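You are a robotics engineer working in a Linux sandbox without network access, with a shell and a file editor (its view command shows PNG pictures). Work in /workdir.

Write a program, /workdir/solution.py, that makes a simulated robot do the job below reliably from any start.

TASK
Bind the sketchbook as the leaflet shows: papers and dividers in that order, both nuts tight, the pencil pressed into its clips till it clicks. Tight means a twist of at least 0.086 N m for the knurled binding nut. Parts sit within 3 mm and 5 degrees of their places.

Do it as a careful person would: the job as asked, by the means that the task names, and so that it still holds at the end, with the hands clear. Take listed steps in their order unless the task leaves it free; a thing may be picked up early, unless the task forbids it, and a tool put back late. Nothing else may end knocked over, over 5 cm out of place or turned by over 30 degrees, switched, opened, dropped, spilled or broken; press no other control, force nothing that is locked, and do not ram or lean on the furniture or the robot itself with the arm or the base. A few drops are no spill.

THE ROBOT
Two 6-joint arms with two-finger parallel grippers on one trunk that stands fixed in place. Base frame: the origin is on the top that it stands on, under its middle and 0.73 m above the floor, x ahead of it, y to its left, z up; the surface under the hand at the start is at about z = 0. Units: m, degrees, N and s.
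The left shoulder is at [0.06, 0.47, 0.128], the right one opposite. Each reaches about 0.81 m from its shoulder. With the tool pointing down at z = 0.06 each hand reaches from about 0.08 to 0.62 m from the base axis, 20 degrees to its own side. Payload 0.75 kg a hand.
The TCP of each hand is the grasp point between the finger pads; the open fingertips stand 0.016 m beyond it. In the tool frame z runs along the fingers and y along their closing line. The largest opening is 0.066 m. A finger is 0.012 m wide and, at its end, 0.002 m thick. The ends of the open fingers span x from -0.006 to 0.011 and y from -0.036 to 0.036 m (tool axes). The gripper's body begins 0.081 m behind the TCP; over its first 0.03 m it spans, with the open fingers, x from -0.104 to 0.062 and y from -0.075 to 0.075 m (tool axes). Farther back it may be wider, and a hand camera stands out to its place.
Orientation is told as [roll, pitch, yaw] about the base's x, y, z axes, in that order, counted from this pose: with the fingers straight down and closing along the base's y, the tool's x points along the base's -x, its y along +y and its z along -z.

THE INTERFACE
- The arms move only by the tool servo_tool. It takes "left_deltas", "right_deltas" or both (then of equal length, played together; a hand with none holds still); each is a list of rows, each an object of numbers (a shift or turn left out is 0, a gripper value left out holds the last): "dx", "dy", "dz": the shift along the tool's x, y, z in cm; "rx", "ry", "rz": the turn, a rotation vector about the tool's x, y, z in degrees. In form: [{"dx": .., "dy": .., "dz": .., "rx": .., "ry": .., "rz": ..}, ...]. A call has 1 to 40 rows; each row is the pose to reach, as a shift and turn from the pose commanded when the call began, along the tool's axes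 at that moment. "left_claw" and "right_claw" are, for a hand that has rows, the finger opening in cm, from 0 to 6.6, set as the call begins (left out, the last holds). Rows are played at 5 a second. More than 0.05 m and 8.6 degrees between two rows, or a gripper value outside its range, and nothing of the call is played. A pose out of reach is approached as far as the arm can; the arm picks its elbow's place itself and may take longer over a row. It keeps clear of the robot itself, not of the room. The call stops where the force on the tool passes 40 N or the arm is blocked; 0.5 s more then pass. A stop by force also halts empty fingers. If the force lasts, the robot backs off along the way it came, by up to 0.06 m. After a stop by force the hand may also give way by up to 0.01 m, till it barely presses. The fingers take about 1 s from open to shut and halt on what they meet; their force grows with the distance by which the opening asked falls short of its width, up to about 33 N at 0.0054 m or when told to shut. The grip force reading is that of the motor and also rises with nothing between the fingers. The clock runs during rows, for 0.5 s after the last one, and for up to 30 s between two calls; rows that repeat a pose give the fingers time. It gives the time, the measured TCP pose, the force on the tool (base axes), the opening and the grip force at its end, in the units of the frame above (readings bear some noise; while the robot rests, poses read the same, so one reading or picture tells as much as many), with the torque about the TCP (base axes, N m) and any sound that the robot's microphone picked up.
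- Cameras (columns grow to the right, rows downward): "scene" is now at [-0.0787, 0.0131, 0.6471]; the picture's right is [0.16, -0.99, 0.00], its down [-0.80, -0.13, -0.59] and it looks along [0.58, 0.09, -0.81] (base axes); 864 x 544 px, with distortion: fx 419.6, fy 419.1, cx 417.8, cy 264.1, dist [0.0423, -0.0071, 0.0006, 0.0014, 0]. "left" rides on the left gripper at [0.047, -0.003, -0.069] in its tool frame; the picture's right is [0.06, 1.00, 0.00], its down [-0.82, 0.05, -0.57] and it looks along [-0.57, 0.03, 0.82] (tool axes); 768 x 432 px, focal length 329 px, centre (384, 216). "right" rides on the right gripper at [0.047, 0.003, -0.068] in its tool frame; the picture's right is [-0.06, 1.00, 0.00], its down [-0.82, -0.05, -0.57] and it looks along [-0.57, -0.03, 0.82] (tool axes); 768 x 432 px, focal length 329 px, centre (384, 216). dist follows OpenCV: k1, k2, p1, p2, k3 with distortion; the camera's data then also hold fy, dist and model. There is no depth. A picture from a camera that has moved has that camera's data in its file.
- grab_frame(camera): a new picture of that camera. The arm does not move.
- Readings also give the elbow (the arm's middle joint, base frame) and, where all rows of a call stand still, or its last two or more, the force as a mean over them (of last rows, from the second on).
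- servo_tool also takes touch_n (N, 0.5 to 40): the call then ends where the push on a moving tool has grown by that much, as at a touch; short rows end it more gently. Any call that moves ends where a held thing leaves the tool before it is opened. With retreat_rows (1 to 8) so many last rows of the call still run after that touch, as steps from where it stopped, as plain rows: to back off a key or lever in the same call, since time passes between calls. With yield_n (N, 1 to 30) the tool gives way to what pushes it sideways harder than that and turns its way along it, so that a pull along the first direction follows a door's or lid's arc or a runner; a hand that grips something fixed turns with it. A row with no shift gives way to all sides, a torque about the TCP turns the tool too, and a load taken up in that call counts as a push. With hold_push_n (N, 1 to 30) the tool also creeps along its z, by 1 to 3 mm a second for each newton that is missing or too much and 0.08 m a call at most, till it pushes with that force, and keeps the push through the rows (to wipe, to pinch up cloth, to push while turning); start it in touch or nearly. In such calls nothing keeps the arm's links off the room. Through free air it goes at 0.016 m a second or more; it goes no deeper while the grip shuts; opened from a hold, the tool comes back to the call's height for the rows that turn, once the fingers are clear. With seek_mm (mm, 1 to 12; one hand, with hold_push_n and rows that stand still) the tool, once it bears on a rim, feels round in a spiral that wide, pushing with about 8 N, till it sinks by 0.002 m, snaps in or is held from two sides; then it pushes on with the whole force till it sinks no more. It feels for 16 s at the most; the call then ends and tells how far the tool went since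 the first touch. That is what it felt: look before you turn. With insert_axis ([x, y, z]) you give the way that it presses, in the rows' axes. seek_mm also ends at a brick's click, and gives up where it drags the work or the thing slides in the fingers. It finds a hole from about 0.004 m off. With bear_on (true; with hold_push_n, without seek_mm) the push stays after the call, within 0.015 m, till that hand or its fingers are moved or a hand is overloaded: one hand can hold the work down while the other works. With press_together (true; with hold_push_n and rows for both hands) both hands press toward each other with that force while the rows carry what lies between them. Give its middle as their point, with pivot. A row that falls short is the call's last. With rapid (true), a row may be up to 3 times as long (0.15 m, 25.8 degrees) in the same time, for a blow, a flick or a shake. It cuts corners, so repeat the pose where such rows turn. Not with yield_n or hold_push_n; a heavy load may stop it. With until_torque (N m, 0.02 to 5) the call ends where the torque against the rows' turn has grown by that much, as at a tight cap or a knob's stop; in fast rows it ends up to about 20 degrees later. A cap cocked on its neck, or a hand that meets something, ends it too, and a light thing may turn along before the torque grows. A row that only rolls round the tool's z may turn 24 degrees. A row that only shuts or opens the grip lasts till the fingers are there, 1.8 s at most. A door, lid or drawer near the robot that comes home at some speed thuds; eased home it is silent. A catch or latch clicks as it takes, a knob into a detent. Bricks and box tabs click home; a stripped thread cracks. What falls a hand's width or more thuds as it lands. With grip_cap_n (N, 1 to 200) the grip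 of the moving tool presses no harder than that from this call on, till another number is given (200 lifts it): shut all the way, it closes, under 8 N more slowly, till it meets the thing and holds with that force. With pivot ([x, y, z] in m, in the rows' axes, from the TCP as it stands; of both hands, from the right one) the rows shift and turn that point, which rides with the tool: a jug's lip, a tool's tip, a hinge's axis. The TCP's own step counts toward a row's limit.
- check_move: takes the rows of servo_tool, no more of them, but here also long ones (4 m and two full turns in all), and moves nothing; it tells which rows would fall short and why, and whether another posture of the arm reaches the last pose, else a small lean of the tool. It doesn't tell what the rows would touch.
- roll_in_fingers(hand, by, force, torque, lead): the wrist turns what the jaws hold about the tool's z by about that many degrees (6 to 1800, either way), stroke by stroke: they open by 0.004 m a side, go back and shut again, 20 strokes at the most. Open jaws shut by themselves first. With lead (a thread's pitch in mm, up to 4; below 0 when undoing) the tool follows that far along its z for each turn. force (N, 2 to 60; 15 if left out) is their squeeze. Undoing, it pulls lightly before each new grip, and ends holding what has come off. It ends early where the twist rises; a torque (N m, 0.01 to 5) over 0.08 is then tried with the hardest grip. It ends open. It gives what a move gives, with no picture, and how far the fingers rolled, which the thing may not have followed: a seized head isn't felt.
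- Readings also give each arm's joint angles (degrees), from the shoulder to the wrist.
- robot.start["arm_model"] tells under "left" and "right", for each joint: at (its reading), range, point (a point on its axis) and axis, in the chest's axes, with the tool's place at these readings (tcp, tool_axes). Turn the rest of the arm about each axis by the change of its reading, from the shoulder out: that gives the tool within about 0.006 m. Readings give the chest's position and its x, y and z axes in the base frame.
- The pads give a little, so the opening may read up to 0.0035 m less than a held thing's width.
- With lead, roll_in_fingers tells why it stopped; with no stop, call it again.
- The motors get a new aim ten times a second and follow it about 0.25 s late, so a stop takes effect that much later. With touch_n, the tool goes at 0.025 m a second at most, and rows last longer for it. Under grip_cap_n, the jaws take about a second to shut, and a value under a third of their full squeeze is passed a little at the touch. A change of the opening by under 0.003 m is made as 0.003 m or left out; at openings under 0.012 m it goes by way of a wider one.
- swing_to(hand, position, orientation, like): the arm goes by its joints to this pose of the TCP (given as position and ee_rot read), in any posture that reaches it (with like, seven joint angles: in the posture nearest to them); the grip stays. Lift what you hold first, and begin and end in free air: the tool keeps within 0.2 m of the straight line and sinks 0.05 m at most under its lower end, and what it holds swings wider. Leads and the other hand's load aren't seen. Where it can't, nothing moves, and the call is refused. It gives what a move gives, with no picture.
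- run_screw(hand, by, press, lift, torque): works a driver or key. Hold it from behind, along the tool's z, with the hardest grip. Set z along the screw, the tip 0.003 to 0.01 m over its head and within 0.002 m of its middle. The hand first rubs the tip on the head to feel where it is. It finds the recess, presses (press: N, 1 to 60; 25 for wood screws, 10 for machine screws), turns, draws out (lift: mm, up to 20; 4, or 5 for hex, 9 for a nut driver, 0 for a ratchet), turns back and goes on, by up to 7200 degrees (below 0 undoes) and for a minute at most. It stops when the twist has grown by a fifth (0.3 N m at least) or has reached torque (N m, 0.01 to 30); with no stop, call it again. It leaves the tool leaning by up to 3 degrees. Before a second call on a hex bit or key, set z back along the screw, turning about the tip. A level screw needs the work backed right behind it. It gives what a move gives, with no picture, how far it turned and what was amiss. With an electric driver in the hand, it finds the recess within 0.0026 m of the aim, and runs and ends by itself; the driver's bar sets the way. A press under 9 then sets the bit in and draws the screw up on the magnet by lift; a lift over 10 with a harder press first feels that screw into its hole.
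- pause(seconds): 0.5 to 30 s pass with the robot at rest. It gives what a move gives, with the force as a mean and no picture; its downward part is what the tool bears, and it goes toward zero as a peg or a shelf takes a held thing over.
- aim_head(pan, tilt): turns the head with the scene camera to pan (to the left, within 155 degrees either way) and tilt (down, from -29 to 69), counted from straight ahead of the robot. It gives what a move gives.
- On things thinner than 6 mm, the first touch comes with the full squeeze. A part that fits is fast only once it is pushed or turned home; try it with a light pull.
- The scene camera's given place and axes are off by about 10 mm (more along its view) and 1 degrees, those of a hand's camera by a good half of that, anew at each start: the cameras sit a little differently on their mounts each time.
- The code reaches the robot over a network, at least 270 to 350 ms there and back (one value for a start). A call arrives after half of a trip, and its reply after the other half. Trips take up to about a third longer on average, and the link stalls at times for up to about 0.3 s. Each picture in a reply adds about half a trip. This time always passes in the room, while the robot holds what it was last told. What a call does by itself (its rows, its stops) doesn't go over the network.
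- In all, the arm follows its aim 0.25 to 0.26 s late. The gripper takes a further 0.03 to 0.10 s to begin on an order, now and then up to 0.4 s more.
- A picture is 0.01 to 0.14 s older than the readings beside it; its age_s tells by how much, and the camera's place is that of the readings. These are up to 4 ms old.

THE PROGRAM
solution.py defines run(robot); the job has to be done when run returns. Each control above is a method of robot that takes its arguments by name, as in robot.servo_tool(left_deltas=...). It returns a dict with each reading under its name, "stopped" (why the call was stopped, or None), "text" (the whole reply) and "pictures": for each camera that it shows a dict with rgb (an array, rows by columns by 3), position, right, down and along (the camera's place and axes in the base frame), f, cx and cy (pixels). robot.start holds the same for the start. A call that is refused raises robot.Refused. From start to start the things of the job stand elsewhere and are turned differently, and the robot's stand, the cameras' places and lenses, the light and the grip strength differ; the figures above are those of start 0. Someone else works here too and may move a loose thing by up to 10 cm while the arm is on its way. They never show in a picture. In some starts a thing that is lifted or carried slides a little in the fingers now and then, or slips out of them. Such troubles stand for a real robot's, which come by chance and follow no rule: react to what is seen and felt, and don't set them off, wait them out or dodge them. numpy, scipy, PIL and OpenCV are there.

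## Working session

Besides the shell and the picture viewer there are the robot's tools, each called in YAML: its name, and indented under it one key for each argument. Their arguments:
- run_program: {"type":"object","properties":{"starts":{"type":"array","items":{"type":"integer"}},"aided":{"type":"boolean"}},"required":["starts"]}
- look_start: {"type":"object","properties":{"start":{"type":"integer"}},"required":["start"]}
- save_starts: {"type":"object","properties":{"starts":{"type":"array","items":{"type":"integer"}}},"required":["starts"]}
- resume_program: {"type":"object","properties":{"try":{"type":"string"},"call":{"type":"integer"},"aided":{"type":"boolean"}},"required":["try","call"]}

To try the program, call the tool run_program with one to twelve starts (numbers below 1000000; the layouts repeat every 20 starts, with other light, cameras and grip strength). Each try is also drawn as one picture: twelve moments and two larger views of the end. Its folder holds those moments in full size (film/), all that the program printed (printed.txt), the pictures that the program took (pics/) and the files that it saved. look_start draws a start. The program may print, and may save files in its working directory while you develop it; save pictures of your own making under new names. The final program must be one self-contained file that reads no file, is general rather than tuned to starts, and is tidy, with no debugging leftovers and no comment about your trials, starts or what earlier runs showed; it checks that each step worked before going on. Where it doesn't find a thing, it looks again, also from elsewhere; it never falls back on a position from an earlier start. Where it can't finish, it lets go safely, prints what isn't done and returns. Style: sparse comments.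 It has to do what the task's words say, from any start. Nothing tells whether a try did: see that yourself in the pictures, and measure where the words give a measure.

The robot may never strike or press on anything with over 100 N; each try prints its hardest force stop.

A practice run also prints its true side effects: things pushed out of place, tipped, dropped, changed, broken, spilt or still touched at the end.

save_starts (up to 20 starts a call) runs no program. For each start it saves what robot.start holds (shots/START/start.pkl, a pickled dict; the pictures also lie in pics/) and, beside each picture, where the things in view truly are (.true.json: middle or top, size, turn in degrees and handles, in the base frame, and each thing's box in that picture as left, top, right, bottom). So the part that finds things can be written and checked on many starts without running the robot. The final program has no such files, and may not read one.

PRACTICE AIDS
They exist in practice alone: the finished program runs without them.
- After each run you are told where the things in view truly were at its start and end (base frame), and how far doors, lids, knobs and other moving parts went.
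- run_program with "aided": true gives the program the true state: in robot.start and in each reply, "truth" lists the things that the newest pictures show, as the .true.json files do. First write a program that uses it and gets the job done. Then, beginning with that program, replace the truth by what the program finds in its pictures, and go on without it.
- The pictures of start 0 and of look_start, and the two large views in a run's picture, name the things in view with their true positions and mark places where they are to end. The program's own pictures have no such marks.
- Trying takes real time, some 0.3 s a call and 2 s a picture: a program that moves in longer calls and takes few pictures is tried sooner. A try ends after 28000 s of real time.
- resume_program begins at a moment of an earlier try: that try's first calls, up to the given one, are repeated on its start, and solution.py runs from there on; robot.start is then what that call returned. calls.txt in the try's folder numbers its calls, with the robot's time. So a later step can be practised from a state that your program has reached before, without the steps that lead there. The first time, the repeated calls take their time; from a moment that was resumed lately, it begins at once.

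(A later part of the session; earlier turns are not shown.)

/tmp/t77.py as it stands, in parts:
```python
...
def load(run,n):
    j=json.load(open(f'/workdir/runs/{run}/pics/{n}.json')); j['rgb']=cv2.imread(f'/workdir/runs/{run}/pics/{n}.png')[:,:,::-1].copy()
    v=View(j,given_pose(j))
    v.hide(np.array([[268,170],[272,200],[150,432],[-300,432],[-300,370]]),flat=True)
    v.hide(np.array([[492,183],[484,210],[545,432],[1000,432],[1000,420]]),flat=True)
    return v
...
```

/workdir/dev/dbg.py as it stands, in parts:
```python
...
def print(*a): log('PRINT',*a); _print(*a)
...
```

run_program:
  starts: [83,109,110,111,112,113,114,115,116,117,118,119]

```text
start 83: the program ran to its end; ended at 1445 s after 657 calls; force stops 0; side effects: none; picture: runs/055_start83/film.png
truly, at the start (base frame, m): back cover middle [0.312, 0.102, 0.025], turned 101.0 degrees; white paper block middle [0.339, 0.365, 0.03], turned -89.0 degrees; red divider card middle [0.346, -0.19, 0.027], turned -74.0 degrees; brown paper block middle [0.426, 0.367, 0.03], turned -89.0 degrees; yellow divider card middle [0.263, -0.213, 0.027], turned -74.0 degrees; black paper block middle [0.252, 0.363, 0.03], turned -89.0 degrees; front cover middle [0.43, -0.167, 0.033], turned -74.0 degrees; walnut spine strip middle [0.314, -0.07, 0.028], turned 16.0 degrees; knurled binding nut middle [0.243, 0.238, 0.025], turned -89.0 degrees; knurled binding nut middle [0.312, 0.259, 0.025], turned 79.0 degrees; orange pocket pencil middle [0.403, 0.242, 0.029], turned 1.0 degrees; cover parts board middle [0.344, -0.16, 0.016], turned -74.0 degrees; paper parts board middle [0.346, 0.335, 0.016], turned -89.0 degrees; leaflet middle [0.619, 0.09, 0.133], turned -90.0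 degrees
truly, at the end (base frame, m): back cover middle [0.223, 0.06, 0.025], turned -91.0 degrees; white paper block middle [0.223, 0.06, 0.008], turned -91.0 degrees; red divider card middle [0.223, 0.056, 0.013], turned -91.0 degrees; brown paper block middle [0.224, 0.06, 0.018], turned -92.0 degrees; yellow divider card middle [0.224, 0.056, 0.023], turned -92.0 degrees; black paper block middle [0.224, 0.06, 0.028], turned -92.0 degrees; front cover middle [0.224, 0.06, 0.038], turned -92.0 degrees; walnut spine strip middle [0.243, 0.06, 0.038], turned 89.0 degrees; knurled binding nut middle [0.244, 0.114, 0.046], turned 57.0 degrees; knurled binding nut middle [0.242, 0.004, 0.046], turned -174.0 degrees; orange pocket pencil middle [0.209, 0.06, 0.042], turned -91.0 degrees; paper parts board middle [0.346, 0.335, 0.016], turned -89.0 degrees; cover parts board middle [0.344, -0.16, 0.016], turned -74.0 degrees
the left nut took a twist of 0.26 N m
the right nut took a twist of 0.24 N m
the left nut took a twist of 0.34 N m
the right nut took a twist of 0.30 N m
the sketchbook is bound

start 109: the program ran to its end; ended at 1430 s after 682 calls; force stops 0; side effects: none; picture: runs/055_start109/film.png
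truly, at the start (base frame, m): back cover middle [0.281, 0.041, 0.025], turned -79.0 degrees; white paper block middle [0.312, 0.334, 0.03], turned -89.0 degrees; red divider card middle [0.272, -0.239, 0.027], turned -84.0 degrees; brown paper block middle [0.399, 0.336, 0.03], turned -89.0 degrees; yellow divider card middle [0.186, -0.247, 0.027], turned -84.0 degrees; black paper block middle [0.225, 0.332, 0.03], turned -89.0 degrees; front cover middle [0.359, -0.231, 0.033], turned -84.0 degrees; walnut spine strip middle [0.261, -0.115, 0.028], turned 6.0 degrees; knurled binding nut middle [0.134, 0.185, 0.007], turned -110.0 degrees; knurled binding nut middle [0.257, 0.185, 0.025], turned -158.0 degrees; orange pocket pencil middle [0.376, 0.211, 0.029], turned 1.0 degrees; cover parts board middle [0.275, -0.209, 0.016], turned -84.0 degrees; leaflet middle [0.569, 0.04, 0.133], turned -90.0 degrees; paper parts board middle [0.319, 0.304, 0.016], turned -89.0 degrees
truly, at the end (base frame, m): back cover middle [0.216, 0.022, 0.025], turned -97.0 degrees; white paper block middle [0.216, 0.021, 0.008], turned -97.0 degrees; red divider card middle [0.216, 0.018, 0.013], turned -97.0 degrees; brown paper block middle [0.216, 0.022, 0.018], turned -97.0 degrees; yellow divider card middle [0.215, 0.018, 0.023], turned -97.0 degrees; black paper block middle [0.216, 0.022, 0.028], turned -97.0 degrees; front cover middle [0.216, 0.022, 0.038], turned -97.0 degrees; walnut spine strip middle [0.235, 0.019, 0.038], turned 83.0 degrees; knurled binding nut middle [0.242, 0.074, 0.046], turned 44.0 degrees; knurled binding nut middle [0.229, -0.035, 0.046], turned -44.0 degrees; orange pocket pencil middle [0.201, 0.024, 0.042], turned -97.0 degrees;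 paper parts board middle [0.319, 0.304, 0.016], turned -89.0 degrees; cover parts board middle [0.275, -0.209, 0.016], turned -84.0 degrees
the left nut took a twist of 0.17 N m
the right nut took a twist of 0.19 N m
the left nut took a twist of 0.24 N m
the right nut took a twist of 0.32 N m
the sketchbook is bound

start 110: the program ran to its end; ended at 1666 s after 738 calls; force stops 0; side effects: none; picture: runs/055_start110/film.png
truly, at the start (base frame, m): back cover middle [0.283, 0.085, 0.025], turned -55.0 degrees; white paper block middle [0.301, 0.351, 0.03], turned -93.0 degrees; red divider card middle [0.277, -0.212, 0.027], turned -63.0 degrees; brown paper block middle [0.388, 0.346, 0.03], turned -93.0 degrees; yellow divider card middle [0.2, -0.251, 0.027], turned -63.0 degrees; black paper block middle [0.214, 0.356, 0.03], turned -93.0 degrees; front cover middle [0.356, -0.173, 0.033], turned -63.0 degrees; walnut spine strip middle [0.222, -0.1, 0.028], turned 27.0 degrees; knurled binding nut middle [0.102, 0.231, 0.007], turned -128.0 degrees; knurled binding nut middle [0.247, 0.197, 0.01], turned 87.0 degrees; orange pocket pencil middle [0.355, 0.223, 0.029], turned -3.0 degrees; leaflet middle [0.568, 0.092, 0.133], turned -90.0 degrees; cover parts board middle [0.27, -0.183, 0.016], turned -63.0 degrees; paper parts board middle [0.305, 0.321, 0.016], turned -93.0 degrees
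truly, at the end (base frame, m): back cover middle [0.2, 0.048, 0.025], turned -92.0 degrees; white paper block middle [0.2, 0.048, 0.008], turned -92.0 degrees; red divider card middle [0.2, 0.044, 0.013], turned -92.0 degrees; brown paper block middle [0.2, 0.048, 0.018], turned -92.0 degrees; yellow divider card middle [0.2, 0.044, 0.023], turned -92.0 degrees; black paper block middle [0.2, 0.048, 0.028], turned -92.0 degrees; front cover middle [0.199, 0.048, 0.038], turned -92.0 degrees; walnut spine strip middle [0.219, 0.048, 0.038], turned 88.0 degrees; knurled binding nut middle [0.221, 0.102, 0.046], turned 119.0 degrees; knurled binding nut middle [0.217, -0.008, 0.046], turned 88.0 degrees; orange pocket pencil middle [0.184, 0.048, 0.042], turned -92.0 degrees; paper parts board middle [0.305, 0.32, 0.016], turned -93.0 degrees; cover parts board middle [0.27, -0.183, 0.016], turned -63.0 degrees
stacking the white block: the white block is not where it was
stacking the black block: the black block does not lie flat on the stack
running the right nut down: the nut is not between the fingers
the left nut took a twist of 0.20 N m
the right nut took a twist of 0.17 N m
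the left nut took a twist of 0.22 N m
the right nut took a twist of 0.24 N m
the sketchbook is bound

start 111: the program ran to its end; ended at 1376 s after 631 calls; force stops 0; side effects: none; picture: runs/055_start111/film.png
truly, at the start (base frame, m): back cover middle [0.326, -0.009, 0.025], turned 23.0 degrees; white paper block middle [0.31, 0.322, 0.03], turned -88.0 degrees; red divider card middle [0.243, -0.262, 0.027], turned -104.0 degrees; brown paper block middle [0.397, 0.325, 0.03], turned -88.0 degrees; yellow divider card middle [0.158, -0.242, 0.027], turned -104.0 degrees; black paper block middle [0.223, 0.32, 0.03], turned -88.0 degrees; front cover middle [0.327, -0.284, 0.033], turned -104.0 degrees; walnut spine strip middle [0.273, -0.142, 0.028], turned -14.0 degrees; knurled binding nut middle [0.106, 0.176, 0.007], turned 179.0 degrees; knurled binding nut middle [0.257, 0.182, 0.025], turned -116.0 degrees; orange pocket pencil middle [0.374, 0.199, 0.029], turned 2.0 degrees; cover parts board middle [0.255, -0.235, 0.016], turned -104.0 degrees; leaflet middle [0.569, 0.04, 0.133], turned -90.0 degrees; paper parts board middle [0.317, 0.293, 0.016], turned -88.0 degrees
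truly, at the end (base frame, m): back cover middle [0.222, 0.022, 0.025], turned -94.0 degrees; white paper block middle [0.222, 0.022, 0.008], turned -94.0 degrees; red divider card middle [0.221, 0.018, 0.013], turned -94.0 degrees; brown paper block middle [0.222, 0.022, 0.018], turned -94.0 degrees; yellow divider card middle [0.222, 0.018, 0.023], turned -94.0 degrees; black paper block middle [0.222, 0.022, 0.028], turned -94.0 degrees; front cover middle [0.222, 0.022, 0.038], turned -94.0 degrees; walnut spine strip middle [0.241, 0.021, 0.038], turned 86.0 degrees; knurled binding nut middle [0.245, 0.076, 0.046], turned -18.0 degrees; knurled binding nut middle [0.238, -0.034, 0.046], turned -8.0 degrees; orange pocket pencil middle [0.207, 0.023, 0.042], turned -94.0 degrees; paper parts board middle [0.317, 0.293, 0.016], turned -88.0 degrees; cover parts board middle [0.255, -0.235, 0.016], turned -104.0 degrees
the left nut took a twist of 0.25 N m
the right nut took a twist of 0.25 N m
the left nut took a twist of 0.31 N m
the right nut took a twist of 0.29 N m
the sketchbook is bound

start 112: the program ran to its end; ended at 1350 s after 606 calls; force stops 0; side effects: none; picture: runs/055_start112/film.png
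truly, at the start (base frame, m): back cover middle [0.342, -0.022, 0.025], turned 148.0 degrees; white paper block middle [0.351, 0.281, 0.03], turned -87.0 degrees; red divider card middle [0.318, -0.321, 0.027], turned -72.0 degrees; brown paper block middle [0.438, 0.286, 0.03], turned -87.0 degrees; yellow divider card middle [0.235, -0.347, 0.027], turned -72.0 degrees; black paper block middle [0.264, 0.276, 0.03], turned -87.0 degrees; front cover middle [0.401, -0.296, 0.033], turned -72.0 degrees; walnut spine strip middle [0.281, -0.203, 0.028], turned 18.0 degrees; knurled binding nut middle [0.183, 0.137, 0.007], turned 34.0 degrees; knurled binding nut middle [0.314, 0.153, 0.025], turned -87.0 degrees; orange pocket pencil middle [0.419, 0.159, 0.029], turned 3.0 degrees; paper parts board middle [0.359, 0.251, 0.016], turned -87.0 degrees; cover parts board middle [0.315, -0.292, 0.016], turned -72.0 degrees; leaflet middle [0.619, -0.01, 0.133], turned -90.0 degrees
truly, at the end (base frame, m): back cover middle [0.202, 0.02, 0.025], turned -91.0 degrees; white paper block middle [0.202, 0.021, 0.008], turned -91.0 degrees; red divider card middle [0.202, 0.016, 0.013], turned -91.0 degrees; brown paper block middle [0.203, 0.02, 0.018], turned -91.0 degrees; yellow divider card middle [0.202, 0.016, 0.023], turned -91.0 degrees; black paper block middle [0.202, 0.02, 0.028], turned -91.0 degrees; front cover middle [0.203, 0.02, 0.038], turned -91.0 degrees; walnut spine strip middle [0.221, 0.02, 0.038], turned 88.0 degrees; knurled binding nut middle [0.22, -0.035, 0.046], turned 159.0 degrees; knurled binding nut middle [0.223, 0.075, 0.046], turned 71.0 degrees; orange pocket pencil middle [0.188, 0.021, 0.042], turned -92.0 degrees; cover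 parts board middle [0.315, -0.292, 0.016], turned -72.0 degrees; paper parts board middle [0.359, 0.251, 0.016], turned -87.0 degrees
the left nut took a twist of 0.32 N m
the right nut took a twist of 0.30 N m
the left nut took a twist of 0.18 N m
the right nut took a twist of 0.27 N m
the sketchbook is bound

start 113: the program ran to its end; ended at 1383 s after 633 calls; force stops 0; side effects: none; picture: runs/055_start113/film.png
truly, at the start (base frame, m): back cover middle [0.29, 0.049, 0.025], turned -97.0 degrees; white paper block middle [0.305, 0.31, 0.03], turned -95.0 degrees; red divider card middle [0.29, -0.224, 0.027], turned -99.0 degrees; brown paper block middle [0.391, 0.303, 0.03], turned -95.0 degrees; yellow divider card middle [0.204, -0.21, 0.027], turned -99.0 degrees; black paper block middle [0.218, 0.318, 0.03], turned -95.0 degrees; front cover middle [0.376, -0.239, 0.033], turned -99.0 degrees; walnut spine strip middle [0.311, -0.102, 0.028], turned -9.0 degrees; knurled binding nut middle [0.168, 0.205, 0.025], turned 107.0 degrees; knurled binding nut middle [0.25, 0.189, 0.025], turned -95.0 degrees; orange pocket pencil middle [0.354, 0.18, 0.029], turned -5.0 degrees; paper parts board middle [0.308, 0.28, 0.016], turned -95.0 degrees; cover parts board middle [0.301, -0.196, 0.016], turned -99.0 degrees; leaflet middle [0.569, 0.04, 0.133], turned -90.0 degrees
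truly, at the end (base frame, m): back cover middle [0.225, 0.075, 0.025], turned -95.0 degrees; white paper block middle [0.225, 0.075, 0.008], turned -94.0 degrees; red divider card middle [0.224, 0.071, 0.013], turned -95.0 degrees; brown paper block middle [0.225, 0.075, 0.018], turned -95.0 degrees; yellow divider card middle [0.225, 0.071, 0.023], turned -95.0 degrees; black paper block middle [0.225, 0.075, 0.028], turned -95.0 degrees; front cover middle [0.225, 0.075, 0.038], turned -95.0 degrees; walnut spine strip middle [0.244, 0.074, 0.038], turned 85.0 degrees; knurled binding nut middle [0.239, 0.018, 0.046], turned -133.0 degrees; knurled binding nut middle [0.249, 0.128, 0.046], turned 58.0 degrees; orange pocket pencil middle [0.21, 0.076, 0.042], turned -95.0 degrees; paper parts board middle [0.308, 0.28, 0.016], turned -95.0 degrees; cover parts board middle [0.301, -0.196, 0.016], turned -99.0 degrees
the left nut took a twist of 0.32 N m
the right nut took a twist of 0.18 N m
the left nut took a twist of 0.38 N m
the right nut took a twist of 0.28 N m
the sketchbook is bound

start 114: the program ran to its end; ended at 1911 s after 786 calls; force stops 0; side effects: none; picture: runs/055_start114/film.png
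truly, at the start (base frame, m): back cover middle [0.325, 0.061, 0.025], turned 177.0 degrees; white paper block middle [0.351, 0.387, 0.03], turned -90.0 degrees; red divider card middle [0.317, -0.2, 0.027], turned -85.0 degrees; brown paper block middle [0.438, 0.387, 0.03], turned -90.0 degrees; yellow divider card middle [0.23, -0.207, 0.027], turned -85.0 degrees; black paper block middle [0.264, 0.388, 0.03], turned -90.0 degrees; front cover middle [0.404, -0.194, 0.033], turned -85.0 degrees; walnut spine strip middle [0.308, -0.076, 0.028], turned 5.0 degrees; knurled binding nut middle [0.192, 0.228, 0.007], turned -164.0 degrees; knurled binding nut middle [0.509, 0.332, 0.007], turned 78.0 degrees; orange pocket pencil middle [0.412, 0.262, 0.029], turned 0.0 degrees; cover parts board middle [0.321, -0.171, 0.016], turned -85.0 degrees; leaflet middle [0.615, 0.069, 0.133], turned -90.0 degrees; paper parts board middle [0.357, 0.357, 0.016], turned -90.0 degrees
truly, at the end (base frame, m): back cover middle [0.223, 0.06, 0.025], turned -88.0 degrees; white paper block middle [0.223, 0.061, 0.008], turned -88.0 degrees; red divider card middle [0.223, 0.056, 0.013], turned -88.0 degrees; brown paper block middle [0.223, 0.06, 0.018], turned -88.0 degrees; yellow divider card middle [0.223, 0.056, 0.023], turned -88.0 degrees; black paper block middle [0.223, 0.061, 0.028], turned -88.0 degrees; front cover middle [0.223, 0.06, 0.038], turned -88.0 degrees; walnut spine strip middle [0.242, 0.061, 0.038], turned 92.0 degrees; knurled binding nut middle [0.241, 0.116, 0.046], turned 24.0 degrees; knurled binding nut middle [0.244, 0.006, 0.046], turned -55.0 degrees; orange pocket pencil middle [0.208, 0.06, 0.042], turned -88.0 degrees; paper parts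 board middle [0.355, 0.357, 0.016], turned -90.0 degrees; cover parts board middle [0.321, -0.171, 0.016], turned -85.0 degrees
fitting the right nut: the fingers missed the nut
the left nut took a twist of 0.28 N m
the right nut took a twist of 0.23 N m
the left nut took a twist of 0.26 N m
the right nut took a twist of 0.28 N m
the sketchbook is bound

start 115: the program ran to its end; ended at 1650 s after 727 calls; force stops 0; side effects: none; picture: runs/055_start115/film.png
truly, at the start (base frame, m): back cover middle [0.311, 0.02, 0.025], turned -65.0 degrees; white paper block middle [0.332, 0.297, 0.03], turned -95.0 degrees; red divider card middle [0.327, -0.242, 0.027], turned -93.0 degrees; brown paper block middle [0.419, 0.29, 0.03], turned -95.0 degrees; yellow divider card middle [0.24, -0.237, 0.027], turned -93.0 degrees; black paper block middle [0.245, 0.304, 0.03], turned -95.0 degrees; front cover middle [0.414, -0.247, 0.033], turned -93.0 degrees; walnut spine strip middle [0.335, -0.118, 0.028], turned -3.0 degrees; knurled binding nut middle [0.223, 0.181, 0.025], turned -95.0 degrees; knurled binding nut middle [0.402, 0.106, 0.007], turned -139.0 degrees; orange pocket pencil middle [0.383, 0.168, 0.029], turned -5.0 degrees; cover parts board middle [0.335, -0.213, 0.016], turned -93.0 degrees; paper parts board middle [0.336, 0.267, 0.016], turned -95.0 degrees; leaflet middle [0.605, 0.059, 0.133], turned -87.0 degrees
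truly, at the end (base frame, m): back cover middle [0.238, 0.04, 0.025], turned -90.0 degrees; white paper block middle [0.238, 0.041, 0.008], turned -90.0 degrees; red divider card middle [0.238, 0.036, 0.013], turned -90.0 degrees; brown paper block middle [0.238, 0.041, 0.018], turned -90.0 degrees; yellow divider card middle [0.238, 0.036, 0.023], turned -90.0 degrees; black paper block middle [0.238, 0.04, 0.028], turned -90.0 degrees; front cover middle [0.238, 0.041, 0.038], turned -90.0 degrees; walnut spine strip middle [0.257, 0.04, 0.038], turned 90.0 degrees; knurled binding nut middle [0.258, 0.095, 0.046], turned 79.0 degrees; knurled binding nut middle [0.257, -0.015, 0.046], turned 8.0 degrees; orange pocket pencil middle [0.223, 0.041, 0.042], turned -90.0 degrees; paper parts board middle [0.336, 0.267, 0.016], turned -95.0 degrees; cover parts board middle [0.335, -0.213, 0.016], turned -93.0 degrees
stacking the yellow divider: the right arm was stopped: stopped in row 11 (right hand): the held thing left the tool; the commanded pose is now the measured one
the left nut took a twist of 0.26 N m
the right nut took a twist of 0.22 N m
the left nut took a twist of 0.22 N m
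the right nut took a twist of 0.23 N m
the sketchbook is bound

start 116: the program ran to its end; ended at 1739 s after 794 calls; force stops 0; side effects: none; picture: runs/055_start116/film.png
truly, at the start (base frame, m): back cover middle [0.317, -0.005, 0.025], turned -49.0 degrees; white paper block middle [0.31, 0.292, 0.03], turned -68.0 degrees; red divider card middle [0.34, -0.268, 0.027], turned -83.0 degrees; brown paper block middle [0.391, 0.325, 0.03], turned -68.0 degrees; yellow divider card middle [0.253, -0.279, 0.027], turned -83.0 degrees; black paper block middle [0.23, 0.259, 0.03], turned -68.0 degrees; front cover middle [0.426, -0.259, 0.033], turned -83.0 degrees; walnut spine strip middle [0.326, -0.145, 0.028], turned 7.0 degrees; knurled binding nut middle [0.224, 0.132, 0.007], turned 80.0 degrees; knurled binding nut middle [0.317, 0.16, 0.025], turned -68.0 degrees; orange pocket pencil middle [0.414, 0.2, 0.029], turned 22.0 degrees; cover parts board middle [0.342, -0.239, 0.016], turned -83.0 degrees; paper parts board middle [0.327, 0.266, 0.016], turned -68.0 degrees; leaflet middle [0.619, -0.01, 0.133], turned -90.0 degrees
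truly, at the end (base frame, m): back cover middle [0.188, 0.022, 0.025], turned -89.0 degrees; white paper block middle [0.188, 0.022, 0.008], turned -89.0 degrees; red divider card middle [0.188, 0.017, 0.013], turned -89.0 degrees; brown paper block middle [0.188, 0.021, 0.018], turned -89.0 degrees; yellow divider card middle [0.188, 0.017, 0.023], turned -89.0 degrees; black paper block middle [0.188, 0.022, 0.028], turned -89.0 degrees; front cover middle [0.188, 0.021, 0.038], turned -89.0 degrees; walnut spine strip middle [0.207, 0.022, 0.038], turned 91.0 degrees; knurled binding nut middle [0.206, 0.077, 0.046], turned 144.0 degrees; knurled binding nut middle [0.208, -0.033, 0.046], turned 37.0 degrees; orange pocket pencil middle [0.173, 0.021, 0.042], turned -88.0 degrees; paper parts board middle [0.326, 0.267, 0.016], turned -68.0 degrees; cover parts board middle [0.342, -0.239, 0.016], turned -83.0 degrees
the left nut took a twist of 0.23 N m
tightening the right nut: the nut is not between the fingers
the right nut took a twist of 0.22 N m
the left nut took a twist of 0.28 N m
the right nut took a twist of 0.31 N m
clipping the pencil in: the pencil is not where it was
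the sketchbook is bound

start 117: the program ran to its end; ended at 1598 s after 721 calls; force stops 0; side effects: none; picture: runs/055_start117/film.png
truly, at the start (base frame, m): back cover middle [0.337, 0.077, 0.025], turned -14.0 degrees; white paper block middle [0.351, 0.359, 0.03], turned -93.0 degrees; red divider card middle [0.299, -0.205, 0.027], turned -87.0 degrees; brown paper block middle [0.437, 0.353, 0.03], turned -93.0 degrees; yellow divider card middle [0.212, -0.21, 0.027], turned -87.0 degrees; black paper block middle [0.264, 0.364, 0.03], turned -93.0 degrees; front cover middle [0.386, -0.201, 0.033], turned -87.0 degrees; walnut spine strip middle [0.294, -0.081, 0.028], turned 3.0 degrees; knurled binding nut middle [0.154, 0.232, 0.007], turned 129.0 degrees; knurled binding nut middle [0.299, 0.236, 0.025], turned -93.0 degrees; orange pocket pencil middle [0.404, 0.23, 0.029], turned -3.0 degrees; cover parts board middle [0.304, -0.176, 0.016], turned -87.0 degrees; paper parts board middle [0.355, 0.328, 0.016], turned -93.0 degrees; leaflet middle [0.619, 0.09, 0.133], turned -90.0 degrees
truly, at the end (base frame, m): back cover middle [0.201, 0.056, 0.025], turned -95.0 degrees; white paper block middle [0.201, 0.056, 0.008], turned -95.0 degrees; red divider card middle [0.2, 0.052, 0.013], turned -95.0 degrees; brown paper block middle [0.201, 0.056, 0.018], turned -95.0 degrees; yellow divider card middle [0.2, 0.052, 0.023], turned -95.0 degrees; black paper block middle [0.201, 0.056, 0.028], turned -95.0 degrees; front cover middle [0.201, 0.056, 0.038], turned -95.0 degrees; walnut spine strip middle [0.22, 0.054, 0.038], turned 85.0 degrees; knurled binding nut middle [0.225, 0.109, 0.046], turned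 -70.0 degrees; knurled binding nut middle [0.215, -0.001, 0.046], turned 6.0 degrees; orange pocket pencil middle [0.186, 0.057, 0.042], turned -95.0 degrees; paper parts board middle [0.355, 0.328, 0.016], turned -93.0 degrees; cover parts board middle [0.304, -0.176, 0.016], turned -87.0 degrees
stacking the brown block: the left arm was stopped: stopped in row 6 (left hand): the held thing left the tool; the commanded pose is now the measured one
stacking the brown block: the left arm was stopped: stopped in row 6 (left hand): the held thing left the tool; the commanded pose is now the measured one
the left nut took a twist of 0.28 N m
the right nut took a twist of 0.16 N m
the left nut took a twist of 0.26 N m
retightening the right nut: the nut is not between the fingers
the right nut took a twist of 0.23 N m
the sketchbook is bound

start 118: the program ran to its end; ended at 1127 s after 533 calls; force stops 0; side effects: none; picture: runs/055_start118/film.png
truly, at the start (base frame, m): back cover middle [0.286, 0.023, 0.025], turned 136.0 degrees; white paper block middle [0.311, 0.353, 0.03], turned -93.0 degrees; red divider card middle [0.266, -0.265, 0.027], turned -86.0 degrees; brown paper block middle [0.398, 0.349, 0.03], turned -93.0 degrees; yellow divider card middle [0.179, -0.27, 0.027], turned -86.0 degrees; black paper block middle [0.225, 0.358, 0.03], turned -93.0 degrees; front cover middle [0.353, -0.26, 0.033], turned -86.0 degrees; walnut spine strip middle [0.259, -0.141, 0.028], turned 4.0 degrees; knurled binding nut middle [0.146, 0.186, 0.007], turned 160.0 degrees; knurled binding nut middle [0.469, 0.366, 0.007], turned -67.0 degrees; orange pocket pencil middle [0.366, 0.225, 0.029], turned -3.0 degrees; leaflet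 middle [0.569, 0.04, 0.133], turned -90.0 degrees; paper parts board middle [0.316, 0.323, 0.016], turned -93.0 degrees; cover parts board middle [0.27, -0.235, 0.016], turned -86.0 degrees
truly, at the end (base frame, m): back cover middle [0.223, 0.031, 0.025], turned -89.0 degrees; white paper block middle [0.223, 0.031, 0.008], turned -89.0 degrees; red divider card middle [0.223, 0.026, 0.013], turned -89.0 degrees; brown paper block middle [0.223, 0.031, 0.018], turned -89.0 degrees; yellow divider card middle [0.222, 0.027, 0.023], turned -89.0 degrees; black paper block middle [0.222, 0.031, 0.028], turned -89.0 degrees; front cover middle [0.223, 0.03, 0.039], turned -89.0 degrees; walnut spine strip middle [0.242, 0.031, 0.038], turned 91.0 degrees; knurled binding nut middle [0.242, 0.086, 0.051], turned 144.0 degrees; knurled binding nut middle [0.446, 0.362, 0.007], turned -69.0 degrees; orange pocket pencil middle [0.356, 0.227, 0.029], turned -1.0 degrees; paper parts board middle [0.301, 0.323, 0.016], turned -91.0 degrees; cover parts board middle [0.27, -0.235, 0.016], turned -86.0 degrees
laying out the back cover: the left arm was stopped: stopped in row 37 (left hand): the held thing left the tool; the commanded pose is now the measured one
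fitting the right nut: the fingers missed the nut
fitting the right nut: the fingers missed the nut
fitting the right nut: the fingers missed the nut
fitting the right nut: the fingers missed the nut
fitting the right nut: the fingers missed the nut
not done: fitting the right nut, running the left nut down, running the right nut down, tightening the left nut, tightening the right nut, retightening the left nut, retightening the right nut, clipping the pencil in

start 119: the program ran to its end; ended at 1629 s after 770 calls; force stops 0; side effects: none; picture: runs/055_start119/film.png
truly, at the start (base frame, m): back cover middle [0.259, -0.005, 0.025], turned -45.0 degrees; white paper block middle [0.303, 0.284, 0.03], turned -87.0 degrees; red divider card middle [0.284, -0.288, 0.027], turned -86.0 degrees; brown paper block middle [0.39, 0.289, 0.03], turned -87.0 degrees; yellow divider card middle [0.197, -0.294, 0.027], turned -86.0 degrees; black paper block middle [0.216, 0.279, 0.03], turned -87.0 degrees; front cover middle [0.371, -0.283, 0.033], turned -86.0 degrees; walnut spine strip middle [0.276, -0.164, 0.028], turned 4.0 degrees; knurled binding nut middle [0.105, 0.128, 0.007], turned -121.0 degrees; knurled binding nut middle [0.44, 0.133, 0.009], turned -151.0 degrees; orange pocket pencil middle [0.371, 0.163, 0.029], turned 3.0 degrees; leaflet middle [0.569, -0.01, 0.133], turned -90.0 degrees; paper parts board middle [0.311, 0.254, 0.016], turned -87.0 degrees; cover parts board middle [0.288, -0.259, 0.016], turned -86.0 degrees
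truly, at the end (base frame, m): back cover middle [0.217, 0.026, 0.025], turned -87.0 degrees; white paper block middle [0.217, 0.026, 0.008], turned -87.0 degrees; red divider card middle [0.217, 0.023, 0.013], turned -88.0 degrees; brown paper block middle [0.217, 0.026, 0.018], turned -87.0 degrees; yellow divider card middle [0.217, 0.022, 0.023], turned -87.0 degrees; black paper block middle [0.217, 0.027, 0.028], turned -88.0 degrees; front cover middle [0.218, 0.026, 0.038], turned -87.0 degrees; walnut spine strip middle [0.236, 0.027, 0.038], turned 93.0 degrees; knurled binding nut middle [0.234, 0.082, 0.046], turned 90.0 degrees; knurled binding nut middle [0.239, -0.028, 0.046], turned 138.0 degrees; orange pocket pencil middle [0.203, 0.026, 0.042], turned -87.0 degrees; cover parts board middle [0.288, -0.259, 0.016], turned -86.0 degrees; paper parts board middle [0.308, 0.257, 0.016], turned -86.0 degrees
the left nut took a twist of 0.28 N m
the right nut took a twist of 0.25 N m
the left nut took a twist of 0.21 N m
the right nut took a twist of 0.30 N m
the sketchbook is bound
```

```bash
cd /workdir; ls runs/055_start118/pics | grep png | tail -62 | tr '\n' ' '; echo; for f in $(ls runs/055_start118/pics/*_left.json | tail -52 | head -30); do echo -n "$(basename $f) "; python -c "import json,sys;j=json.load(open('$f'));print(j['position'],j['along'])"; done; grep -n "grip\|take\|inspect\|  at\|seized nut" runs/044_start58/log.txt | tail -22 | cut -c1-150;  grep -n "grip\|take\|inspect\|  at\|seized nut" runs/044_start54/log.txt | tail -8 | cut -c1-150
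```

```text
250_left.png 259_left.png 269_left.png 277_left.png 281_right.png 283_right.png 291_right.png 299_right.png 306_right.png 308_right.png 311_right.png 324_right.png 339_right.png 345_right.png 349_left.png 351_left.png 353_left.png 355_left.png 358_left.png 360_left.png 362_left.png 379_left.png 390_left.png 392_left.png 395_left.png 397_left.png 399_left.png 401_left.png 403_left.png 405_left.png 431_left.png 433_left.png 435_left.png 437_left.png 439_left.png 441_left.png 444_left.png 446_left.png 471_left.png 473_left.png 475_left.png 477_left.png 479_left.png 481_left.png 483_left.png 486_left.png 510_left.png 513_left.png 515_left.png 517_left.png 519_left.png 521_left.png 523_left.png 525_left.png 550_left.png 552_left.png 554_left.png 556_left.png 559_left.png 561_left.png 563_left.png 565_left.png 
250_left.json [0.2275, 0.4239, 0.1296] [-0.0029, -0.5633, -0.8262]
259_left.json [0.19, 0.0957, 0.1394] [0.0291, -0.5778, -0.8156]
269_left.json [0.2208, 0.0957, 0.1305] [0.0178, -0.5744, -0.8183]
277_left.json [0.2184, 0.1042, 0.1562] [0.0269, -0.573, -0.8191]
349_left.json [0.0642, 0.1976, 0.2467] [0.5815, 0.0238, -0.8132]
351_left.json [0.1841, 0.1987, 0.248] [0.5759, 0.0252, -0.8171]
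353_left.json [0.3034, 0.2006, 0.2473] [0.5761, 0.0302, -0.8168]
355_left.json [0.4036, 0.196, 0.2467] [0.5762, 0.0295, -0.8168]
358_left.json [0.1436, 0.2278, 0.1506] [0.0263, -0.5807, -0.8137]
360_left.json [0.0976, 0.181, 0.151] [0.5805, 0.0225, -0.8139]
362_left.json [0.1314, 0.2266, 0.1149] [0.1755, -0.5525, -0.8148]
379_left.json [0.2404, 0.1177, 0.1453] [0.0274, -0.5802, -0.814]
390_left.json [0.2391, 0.1284, 0.1575] [0.021, -0.5776, -0.8161]
392_left.json [0.063, 0.1974, 0.2466] [0.5784, 0.0211, -0.8155]
395_left.json [0.1826, 0.1991, 0.2462] [0.5811, 0.0186, -0.8136]
397_left.json [0.3049, 0.1991, 0.2463] [0.5835, 0.023, -0.8118]
399_left.json [0.405, 0.1992, 0.2474] [0.5817, 0.0262, -0.813]
401_left.json [0.4689, 0.4137, 0.1526] [0.0365, -0.5711, -0.82]
403_left.json [0.5159, 0.3657, 0.1493] [-0.575, -0.0249, -0.8177]
405_left.json [0.4938, 0.3672, 0.1213] [-0.3897, -0.0223, -0.9207]
431_left.json [0.2205, 0.1274, 0.184] [0.0174, -0.5794, -0.8148]
433_left.json [0.0653, 0.1983, 0.246] [0.5798, 0.0206, -0.8144]
435_left.json [0.1845, 0.1994, 0.2458] [0.5784, 0.0214, -0.8155]
437_left.json [0.305, 0.199, 0.2481] [0.5809, 0.0256, -0.8136]
439_left.json [0.4041, 0.1979, 0.2473] [0.5803, 0.0273, -0.814]
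441_left.json [0.4558, 0.4156, 0.1521] [0.031, -0.5731, -0.8189]
444_left.json [0.5037, 0.3691, 0.1525] [-0.5663, -0.0225, -0.8239]
446_left.json [0.4909, 0.3778, 0.1222] [-0.4544, -0.1473, -0.8785]
471_left.json [0.2189, 0.129, 0.1808] [0.0288, -0.5758, -0.8171]
473_left.json [0.0628, 0.2001, 0.2456] [0.5793, 0.0269, -0.8147]
134: 630 10.0m #69   inspect 0.81 [143.8 185.6 8.50] 0.00 0.00
135: 636 10.1m #70   inspect 0.80 [143.1 185.6 8.50] 0.00 0.00
137: 636 10.1m #71   grip [-75.0 0.00] 0.00 0.00
138: 644 10.2m #71   take 0.68 0.75 [0.00 -0.76 -0.46 0.08 0.02 -4.98]
139: 653 10.3m #72   at [-0.08 -0.20 -0.49 -0.11 -0.10 0.13]
140: 655 10.3m #72   seized nut 19.60 33.10
148: 716 12.1m #79   inspect 0.84 [465.7 365.1 8.50] 0.00 0.00
149: 722 12.2m #80   inspect 0.85 [465.7 365.1 8.50] 0.00 0.00
151: 722 12.2m #81   grip [-180.0 12.0] 1.39 0.08
152: 726 12.2m #81   take 0.71 0.87 [0.35 -0.15 -0.52 0.00 -0.02 -0.00]
153: 750 12.6m #82   at [-4.56 -0.35 -1.26 -0.01 0.47 1.03]
154: 752 12.7m #82   seized nut 19.20 33.70
156: 777 13.1m #84   inspect 0.81 [118.9 200.0 8.50] 0.00 0.00
157: 784 13.2m #85   inspect 0.79 [119.6 200.0 8.50] 0.00 0.00
159: 784 13.2m #86   grip [-75.0 0.00] 0.00 0.00
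160: 791 13.3m #86   take 0.70 0.81 [-0.03 -0.76 -0.52 0.08 0.00 2.06]
161: 801 13.4m #87   at [-0.34 0.67 -0.32 0.21 0.14 0.22]
162: 803 13.4m #87   seized nut 19.20 33.30
273:1297 50.1m #126   at [0.59 0.48 2.25 -0.09 -0.42 -0.08]
143: 715 12.4m #81   seized nut 19.40 32.50
145: 742 12.8m #83   inspect 0.82 [118.9 200.0 8.50] 0.00 0.00
146: 749 12.9m #84   inspect 0.80 [119.6 199.3 8.50] 0.00 0.00
148: 749 12.9m #85   grip [-75.0 0.00] 0.01 0.00
149: 756 13.0m #85   take 0.73 0.84 [-0.38 0.26 -0.38 0.06 0.00 1.24]
150: 774 13.2m #86   at [-0.35 1.47 -0.15 0.30 0.27 0.20]
151: 776 13.2m #86   seized nut 19.50 33.10
255:1279 45.6m #124   at [-1.29 -0.35 0.14 0.43 0.22 -0.35]
```

View /workdir/runs/055_start118/film.png

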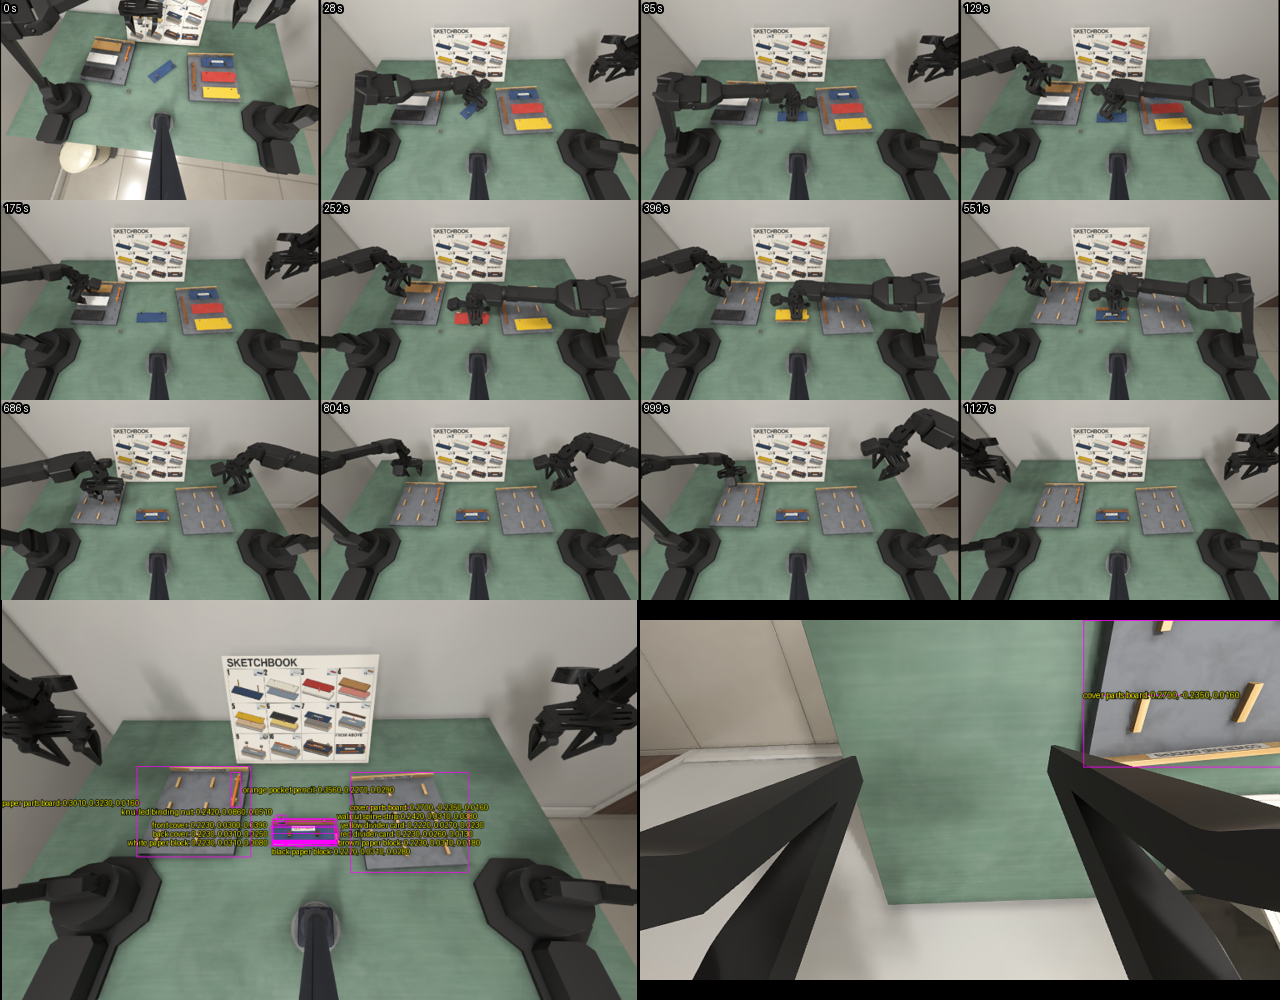

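```bash
cd /workdir && python - <<'E'
import cv2,numpy as np,json
ns=['401','403','405','441','444','446','481','483','486','561','563','565']
ims=[]
for n in ns:
    i=cv2.imread('/workdir/runs/055_start118/pics/%s_left.png'%n); j=json.load(open('/workdir/runs/055_start118/pics/%s_left.json'%n)); print(n,j['position'],j['along'],j['right'])
    i=(np.clip(i/255.,0,1)**0.7*255).astype('u1')[:, 120:650].copy(); cv2.putText(i,n,(5,20),0,0.7,(0,0,255),2); ims.append(i)
cv2.imwrite('/workdir/v/b.png',cv2.resize(np.vstack([np.hstack(ims[i:i+3]) for i in (0,3,6,9)]),None,fx=.85,fy=.85,interpolation=cv2.INTER_AREA))
E
grep -n "def hand_down" -A6 src/a_geom.py; grep -n "def backed" -A3 src/a_geom.py; awk '$2>760 && $2<830' runs/055_start118/calls.txt | tr '\n' ';'; echo; grep -h -A3 " grip " runs/0[45]*/log.txt | grep -A3 "grip.* 12.0\]\|grip.*-12.0\]\|25.0\]" | cut -c1-120 | head -70
```

```text
401 [0.4689, 0.4137, 0.1526] [0.0365, -0.5711, -0.82] [0.9989, 0.0463, 0.0122]
403 [0.5159, 0.3657, 0.1493] [-0.575, -0.0249, -0.8177] [0.0492, -0.9988, -0.0042]
405 [0.4938, 0.3672, 0.1213] [-0.3897, -0.0223, -0.9207] [0.0418, -0.9991, 0.0065]
441 [0.4558, 0.4156, 0.1521] [0.031, -0.5731, -0.8189] [0.9991, 0.0439, 0.0071]
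444 [0.5037, 0.3691, 0.1525] [-0.5663, -0.0225, -0.8239] [0.0453, -0.999, -0.0039]
446 [0.4909, 0.3778, 0.1222] [-0.4544, -0.1473, -0.8785] [0.3022, -0.9533, 0.0037]
481 [0.4524, 0.4133, 0.1511] [0.031, -0.5708, -0.8205] [0.9991, 0.0415, 0.0089]
483 [0.4988, 0.3662, 0.1512] [-0.5701, -0.0216, -0.8213] [0.0446, -0.999, -0.0046]
486 [0.4878, 0.3765, 0.1221] [-0.4557, -0.147, -0.8779] [0.2973, -0.9548, 0.0056]
561 [0.4491, 0.4114, 0.1523] [0.0328, -0.5701, -0.8209] [0.9992, 0.0396, 0.0125]
563 [0.4942, 0.3645, 0.1516] [-0.5734, -0.0244, -0.8189] [0.0466, -0.999, -0.0028]
565 [0.4824, 0.374, 0.122] [-0.4535, -0.152, -0.8782] [0.3067, -0.9518, 0.0064]
78:def hand_down(p, yaw, lean=0.0):
79-    """A tool pose; a positive lean lowers the gripper's long side, a negative one the camera's side."""
80-    return frame(p, rot(EZ * yaw) @ rot(EY * lean) @ DOWN)
81-
82-
83-def backed(T, d):
84-    return T @ frame(-EZ * d)
83:def backed(T, d):
84-    return T @ frame(-EZ * d)
85-
86-
380 762.2 s servo_tool;381 764.0 s servo_tool;382 764.4 s grab_frame;383 769.9 s servo_tool;384 770.2 s grab_frame;385 775.8 s servo_tool;386 776.2 s grab_frame;387 781.8 s servo_tool;388 782.1 s grab_frame;389 787.6 s servo_tool;390 787.9 s grab_frame;391 797.2 s servo_tool;392 797.5 s grab_frame;393 804.0 s servo_tool;394 804.3 s grab_frame;395 808.6 s servo_tool;396 809.0 s grab_frame;397 811.0 s servo_tool;398 813.1 s servo_tool;399 815.1 s servo_tool;400 816.4 s servo_tool;401 817.6 s servo_tool;402 818.8 s servo_tool;403 820.1 s servo_tool;404 821.3 s servo_tool;405 822.6 s servo_tool;406 823.8 s servo_tool;407 825.1 s servo_tool;408 827.3 s servo_tool;409 829.6 s servo_tool;
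 637 13.5m #79   grip [-165.0 12.0] 1.25 0.07
 649 13.7m #79   take 0.86 0.83 [0.10 -1.58 -0.19 0.01 -0.02 -2.03]
 673 14.1m #80   at [-9.70 -1.57 -1.94 -0.09 2.08 1.62]
 675 14.1m #80   seized nut 0.00 25.90
--
 768 15.5m #89   grip [360.0 -25.0] 2.66 0.03
 778 15.7m #89   take 0.14 0.22 [2.41 -3.60 0.09 0.01 -0.00 1.47]
 778 15.7m #90 PRINT fitting the right nut: the nut is not where it was
 812 16.2m #94 sightings 0.44[501.7 110.9 10.9] 0.43[190.9 -46.9 10.9] 0.38[546.9 138.8 10.3] 0.37[547.1 -44.0 10.3] 0.3
--
 962 18.4m #106   grip [0.00 25.0] 3.99 0.17
 972 18.6m #106   take 0.56 0.55 [0.47 -1.81 0.11 -0.01 0.03 2.63]
 996 22.2m #107   at [-2.36 2.04 -13.6 1.25 -0.42 -0.91]
 998 22.6m #107   seized nut 0.00 25.40
--
 698 13.7m #87   grip [90.0 -25.0] 2.41 0.00
 705 13.7m #87   take 0.73 0.83 [-0.05 0.47 -0.21 0.05 0.02 -3.34]
 717 13.9m #88   at [-0.17 0.73 -0.30 0.10 -0.08 0.01]
 718 13.9m #88   seized nut 19.70 24.00
--
 691 11.7m #76   grip [-180.0 12.0] 1.28 0.07
 695 11.8m #76   take 0.68 0.84 [-0.12 1.16 0.11 0.00 0.00 -0.09]
 718 12.1m #77   at [-4.61 0.16 -0.72 -0.15 1.21 0.34]
 720 12.1m #77   seized nut 19.20 33.20
--
 671 14.0m #75   grip [180.0 25.0] 2.55 0.02
 690 14.3m #75   take 0.52 0.50 [-0.67 -1.19 0.01 -0.01 -0.00 1.83]
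 714 18.4m #76   at [-1.54 9.25 -22.9 0.72 3.08 2.67]
 716 18.8m #76   seized nut 0.00 20.40
--
 855 20.7m #89   grip [360.0 -25.0] 2.56 0.02
 865 20.8m #89   take 0.01 0.33 [2.78 -7.85 -0.01 -0.00 0.01 -0.28]
 865 20.8m #90 PRINT fitting the left nut: the nut is not where it was
 898 21.4m #94 sightings 0.52[272.5 14.7 28.9] 0.49[248.2 -3.81 28.9] 0.40[506.9 60.9 10.3] 0.40[483.5 186.9 10.3] 0.38[
--
 945 22.0m #98   grip [180.0 25.0] 2.45 0.01
 963 22.2m #98   take 0.55 0.57 [-1.01 -3.00 -0.02 0.01 0.00 -2.11]
 987 26.8m #99   at [-0.59 5.45 -15.2 0.58 1.98 1.16]
 989 27.3m #99   seized nut 0.00 18.80
--
1218 31.4m #119   grip [120.0 25.0] 3.63 0.08
1225 31.5m #119   take 0.53 0.72 [-0.93 -1.53 -0.03 0.01 -0.04 -7.45]
1246 31.9m #120   at [-4.82 -1.90 0.09 -0.14 1.18 0.18]
1248 32.0m #120   seized nut 20.10 25.80
--
 277  5.3m #31   grip [75.0 -25.0] 1.04 0.00
 283  5.4m #31   take 0.86 0.78 [0.00 1.63 0.06 -0.01 0.00 0.62]
 298  5.6m #32   at [-1.05 0.69 -0.41 0.05 -0.10 -0.21]
 300  5.6m #32   seized nut 20.30 33.30
--
 266  5.3m #31   grip [90.0 -12.0] 2.85 0.00
 272  5.4m #31   take 0.70 0.82 [-0.36 1.22 -0.12 0.01 0.02 -2.28]
 286  5.5m #32   at [-0.38 -0.51 1.31 -0.54 -0.22 -0.09]
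 288  5.6m #32   seized nut 19.50 33.50
--
 326  6.2m #36   grip [60.0 25.0] 1.00 0.00
 332  6.3m #36   take 0.57 0.67 [-1.19 0.98 -0.05 0.04 -0.04 2.38]
 346  6.4m #37   at [0.26 -0.21 -0.00 -0.13 0.11 -0.01]
 348  6.5m #37   seized nut 19.50 32.80
--
 251  5.0m #29   grip [-180.0 12.0] 1.39 0.08
 255  5.1m #29   take 0.62 0.82 [0.28 0.89 0.30 -0.02 0.03 -0.01]
 279  5.7m #30   at [-3.20 -0.60 -1.64 -0.27 0.57 -0.14]
 281  5.7m #30   seized nut 19.60 23.20
--
 263  5.2m #29   grip [-180.0 12.0] 1.39 0.08
 268  5.3m #29   take 0.77 0.83 [-0.97 -1.22 -0.34 -0.00 -0.02 0.61]
 291  5.9m #30   at [-4.97 0.03 -0.99 -0.10 1.26 1.50]
 293  5.9m #30   seized nut 18.40 32.30
--
```

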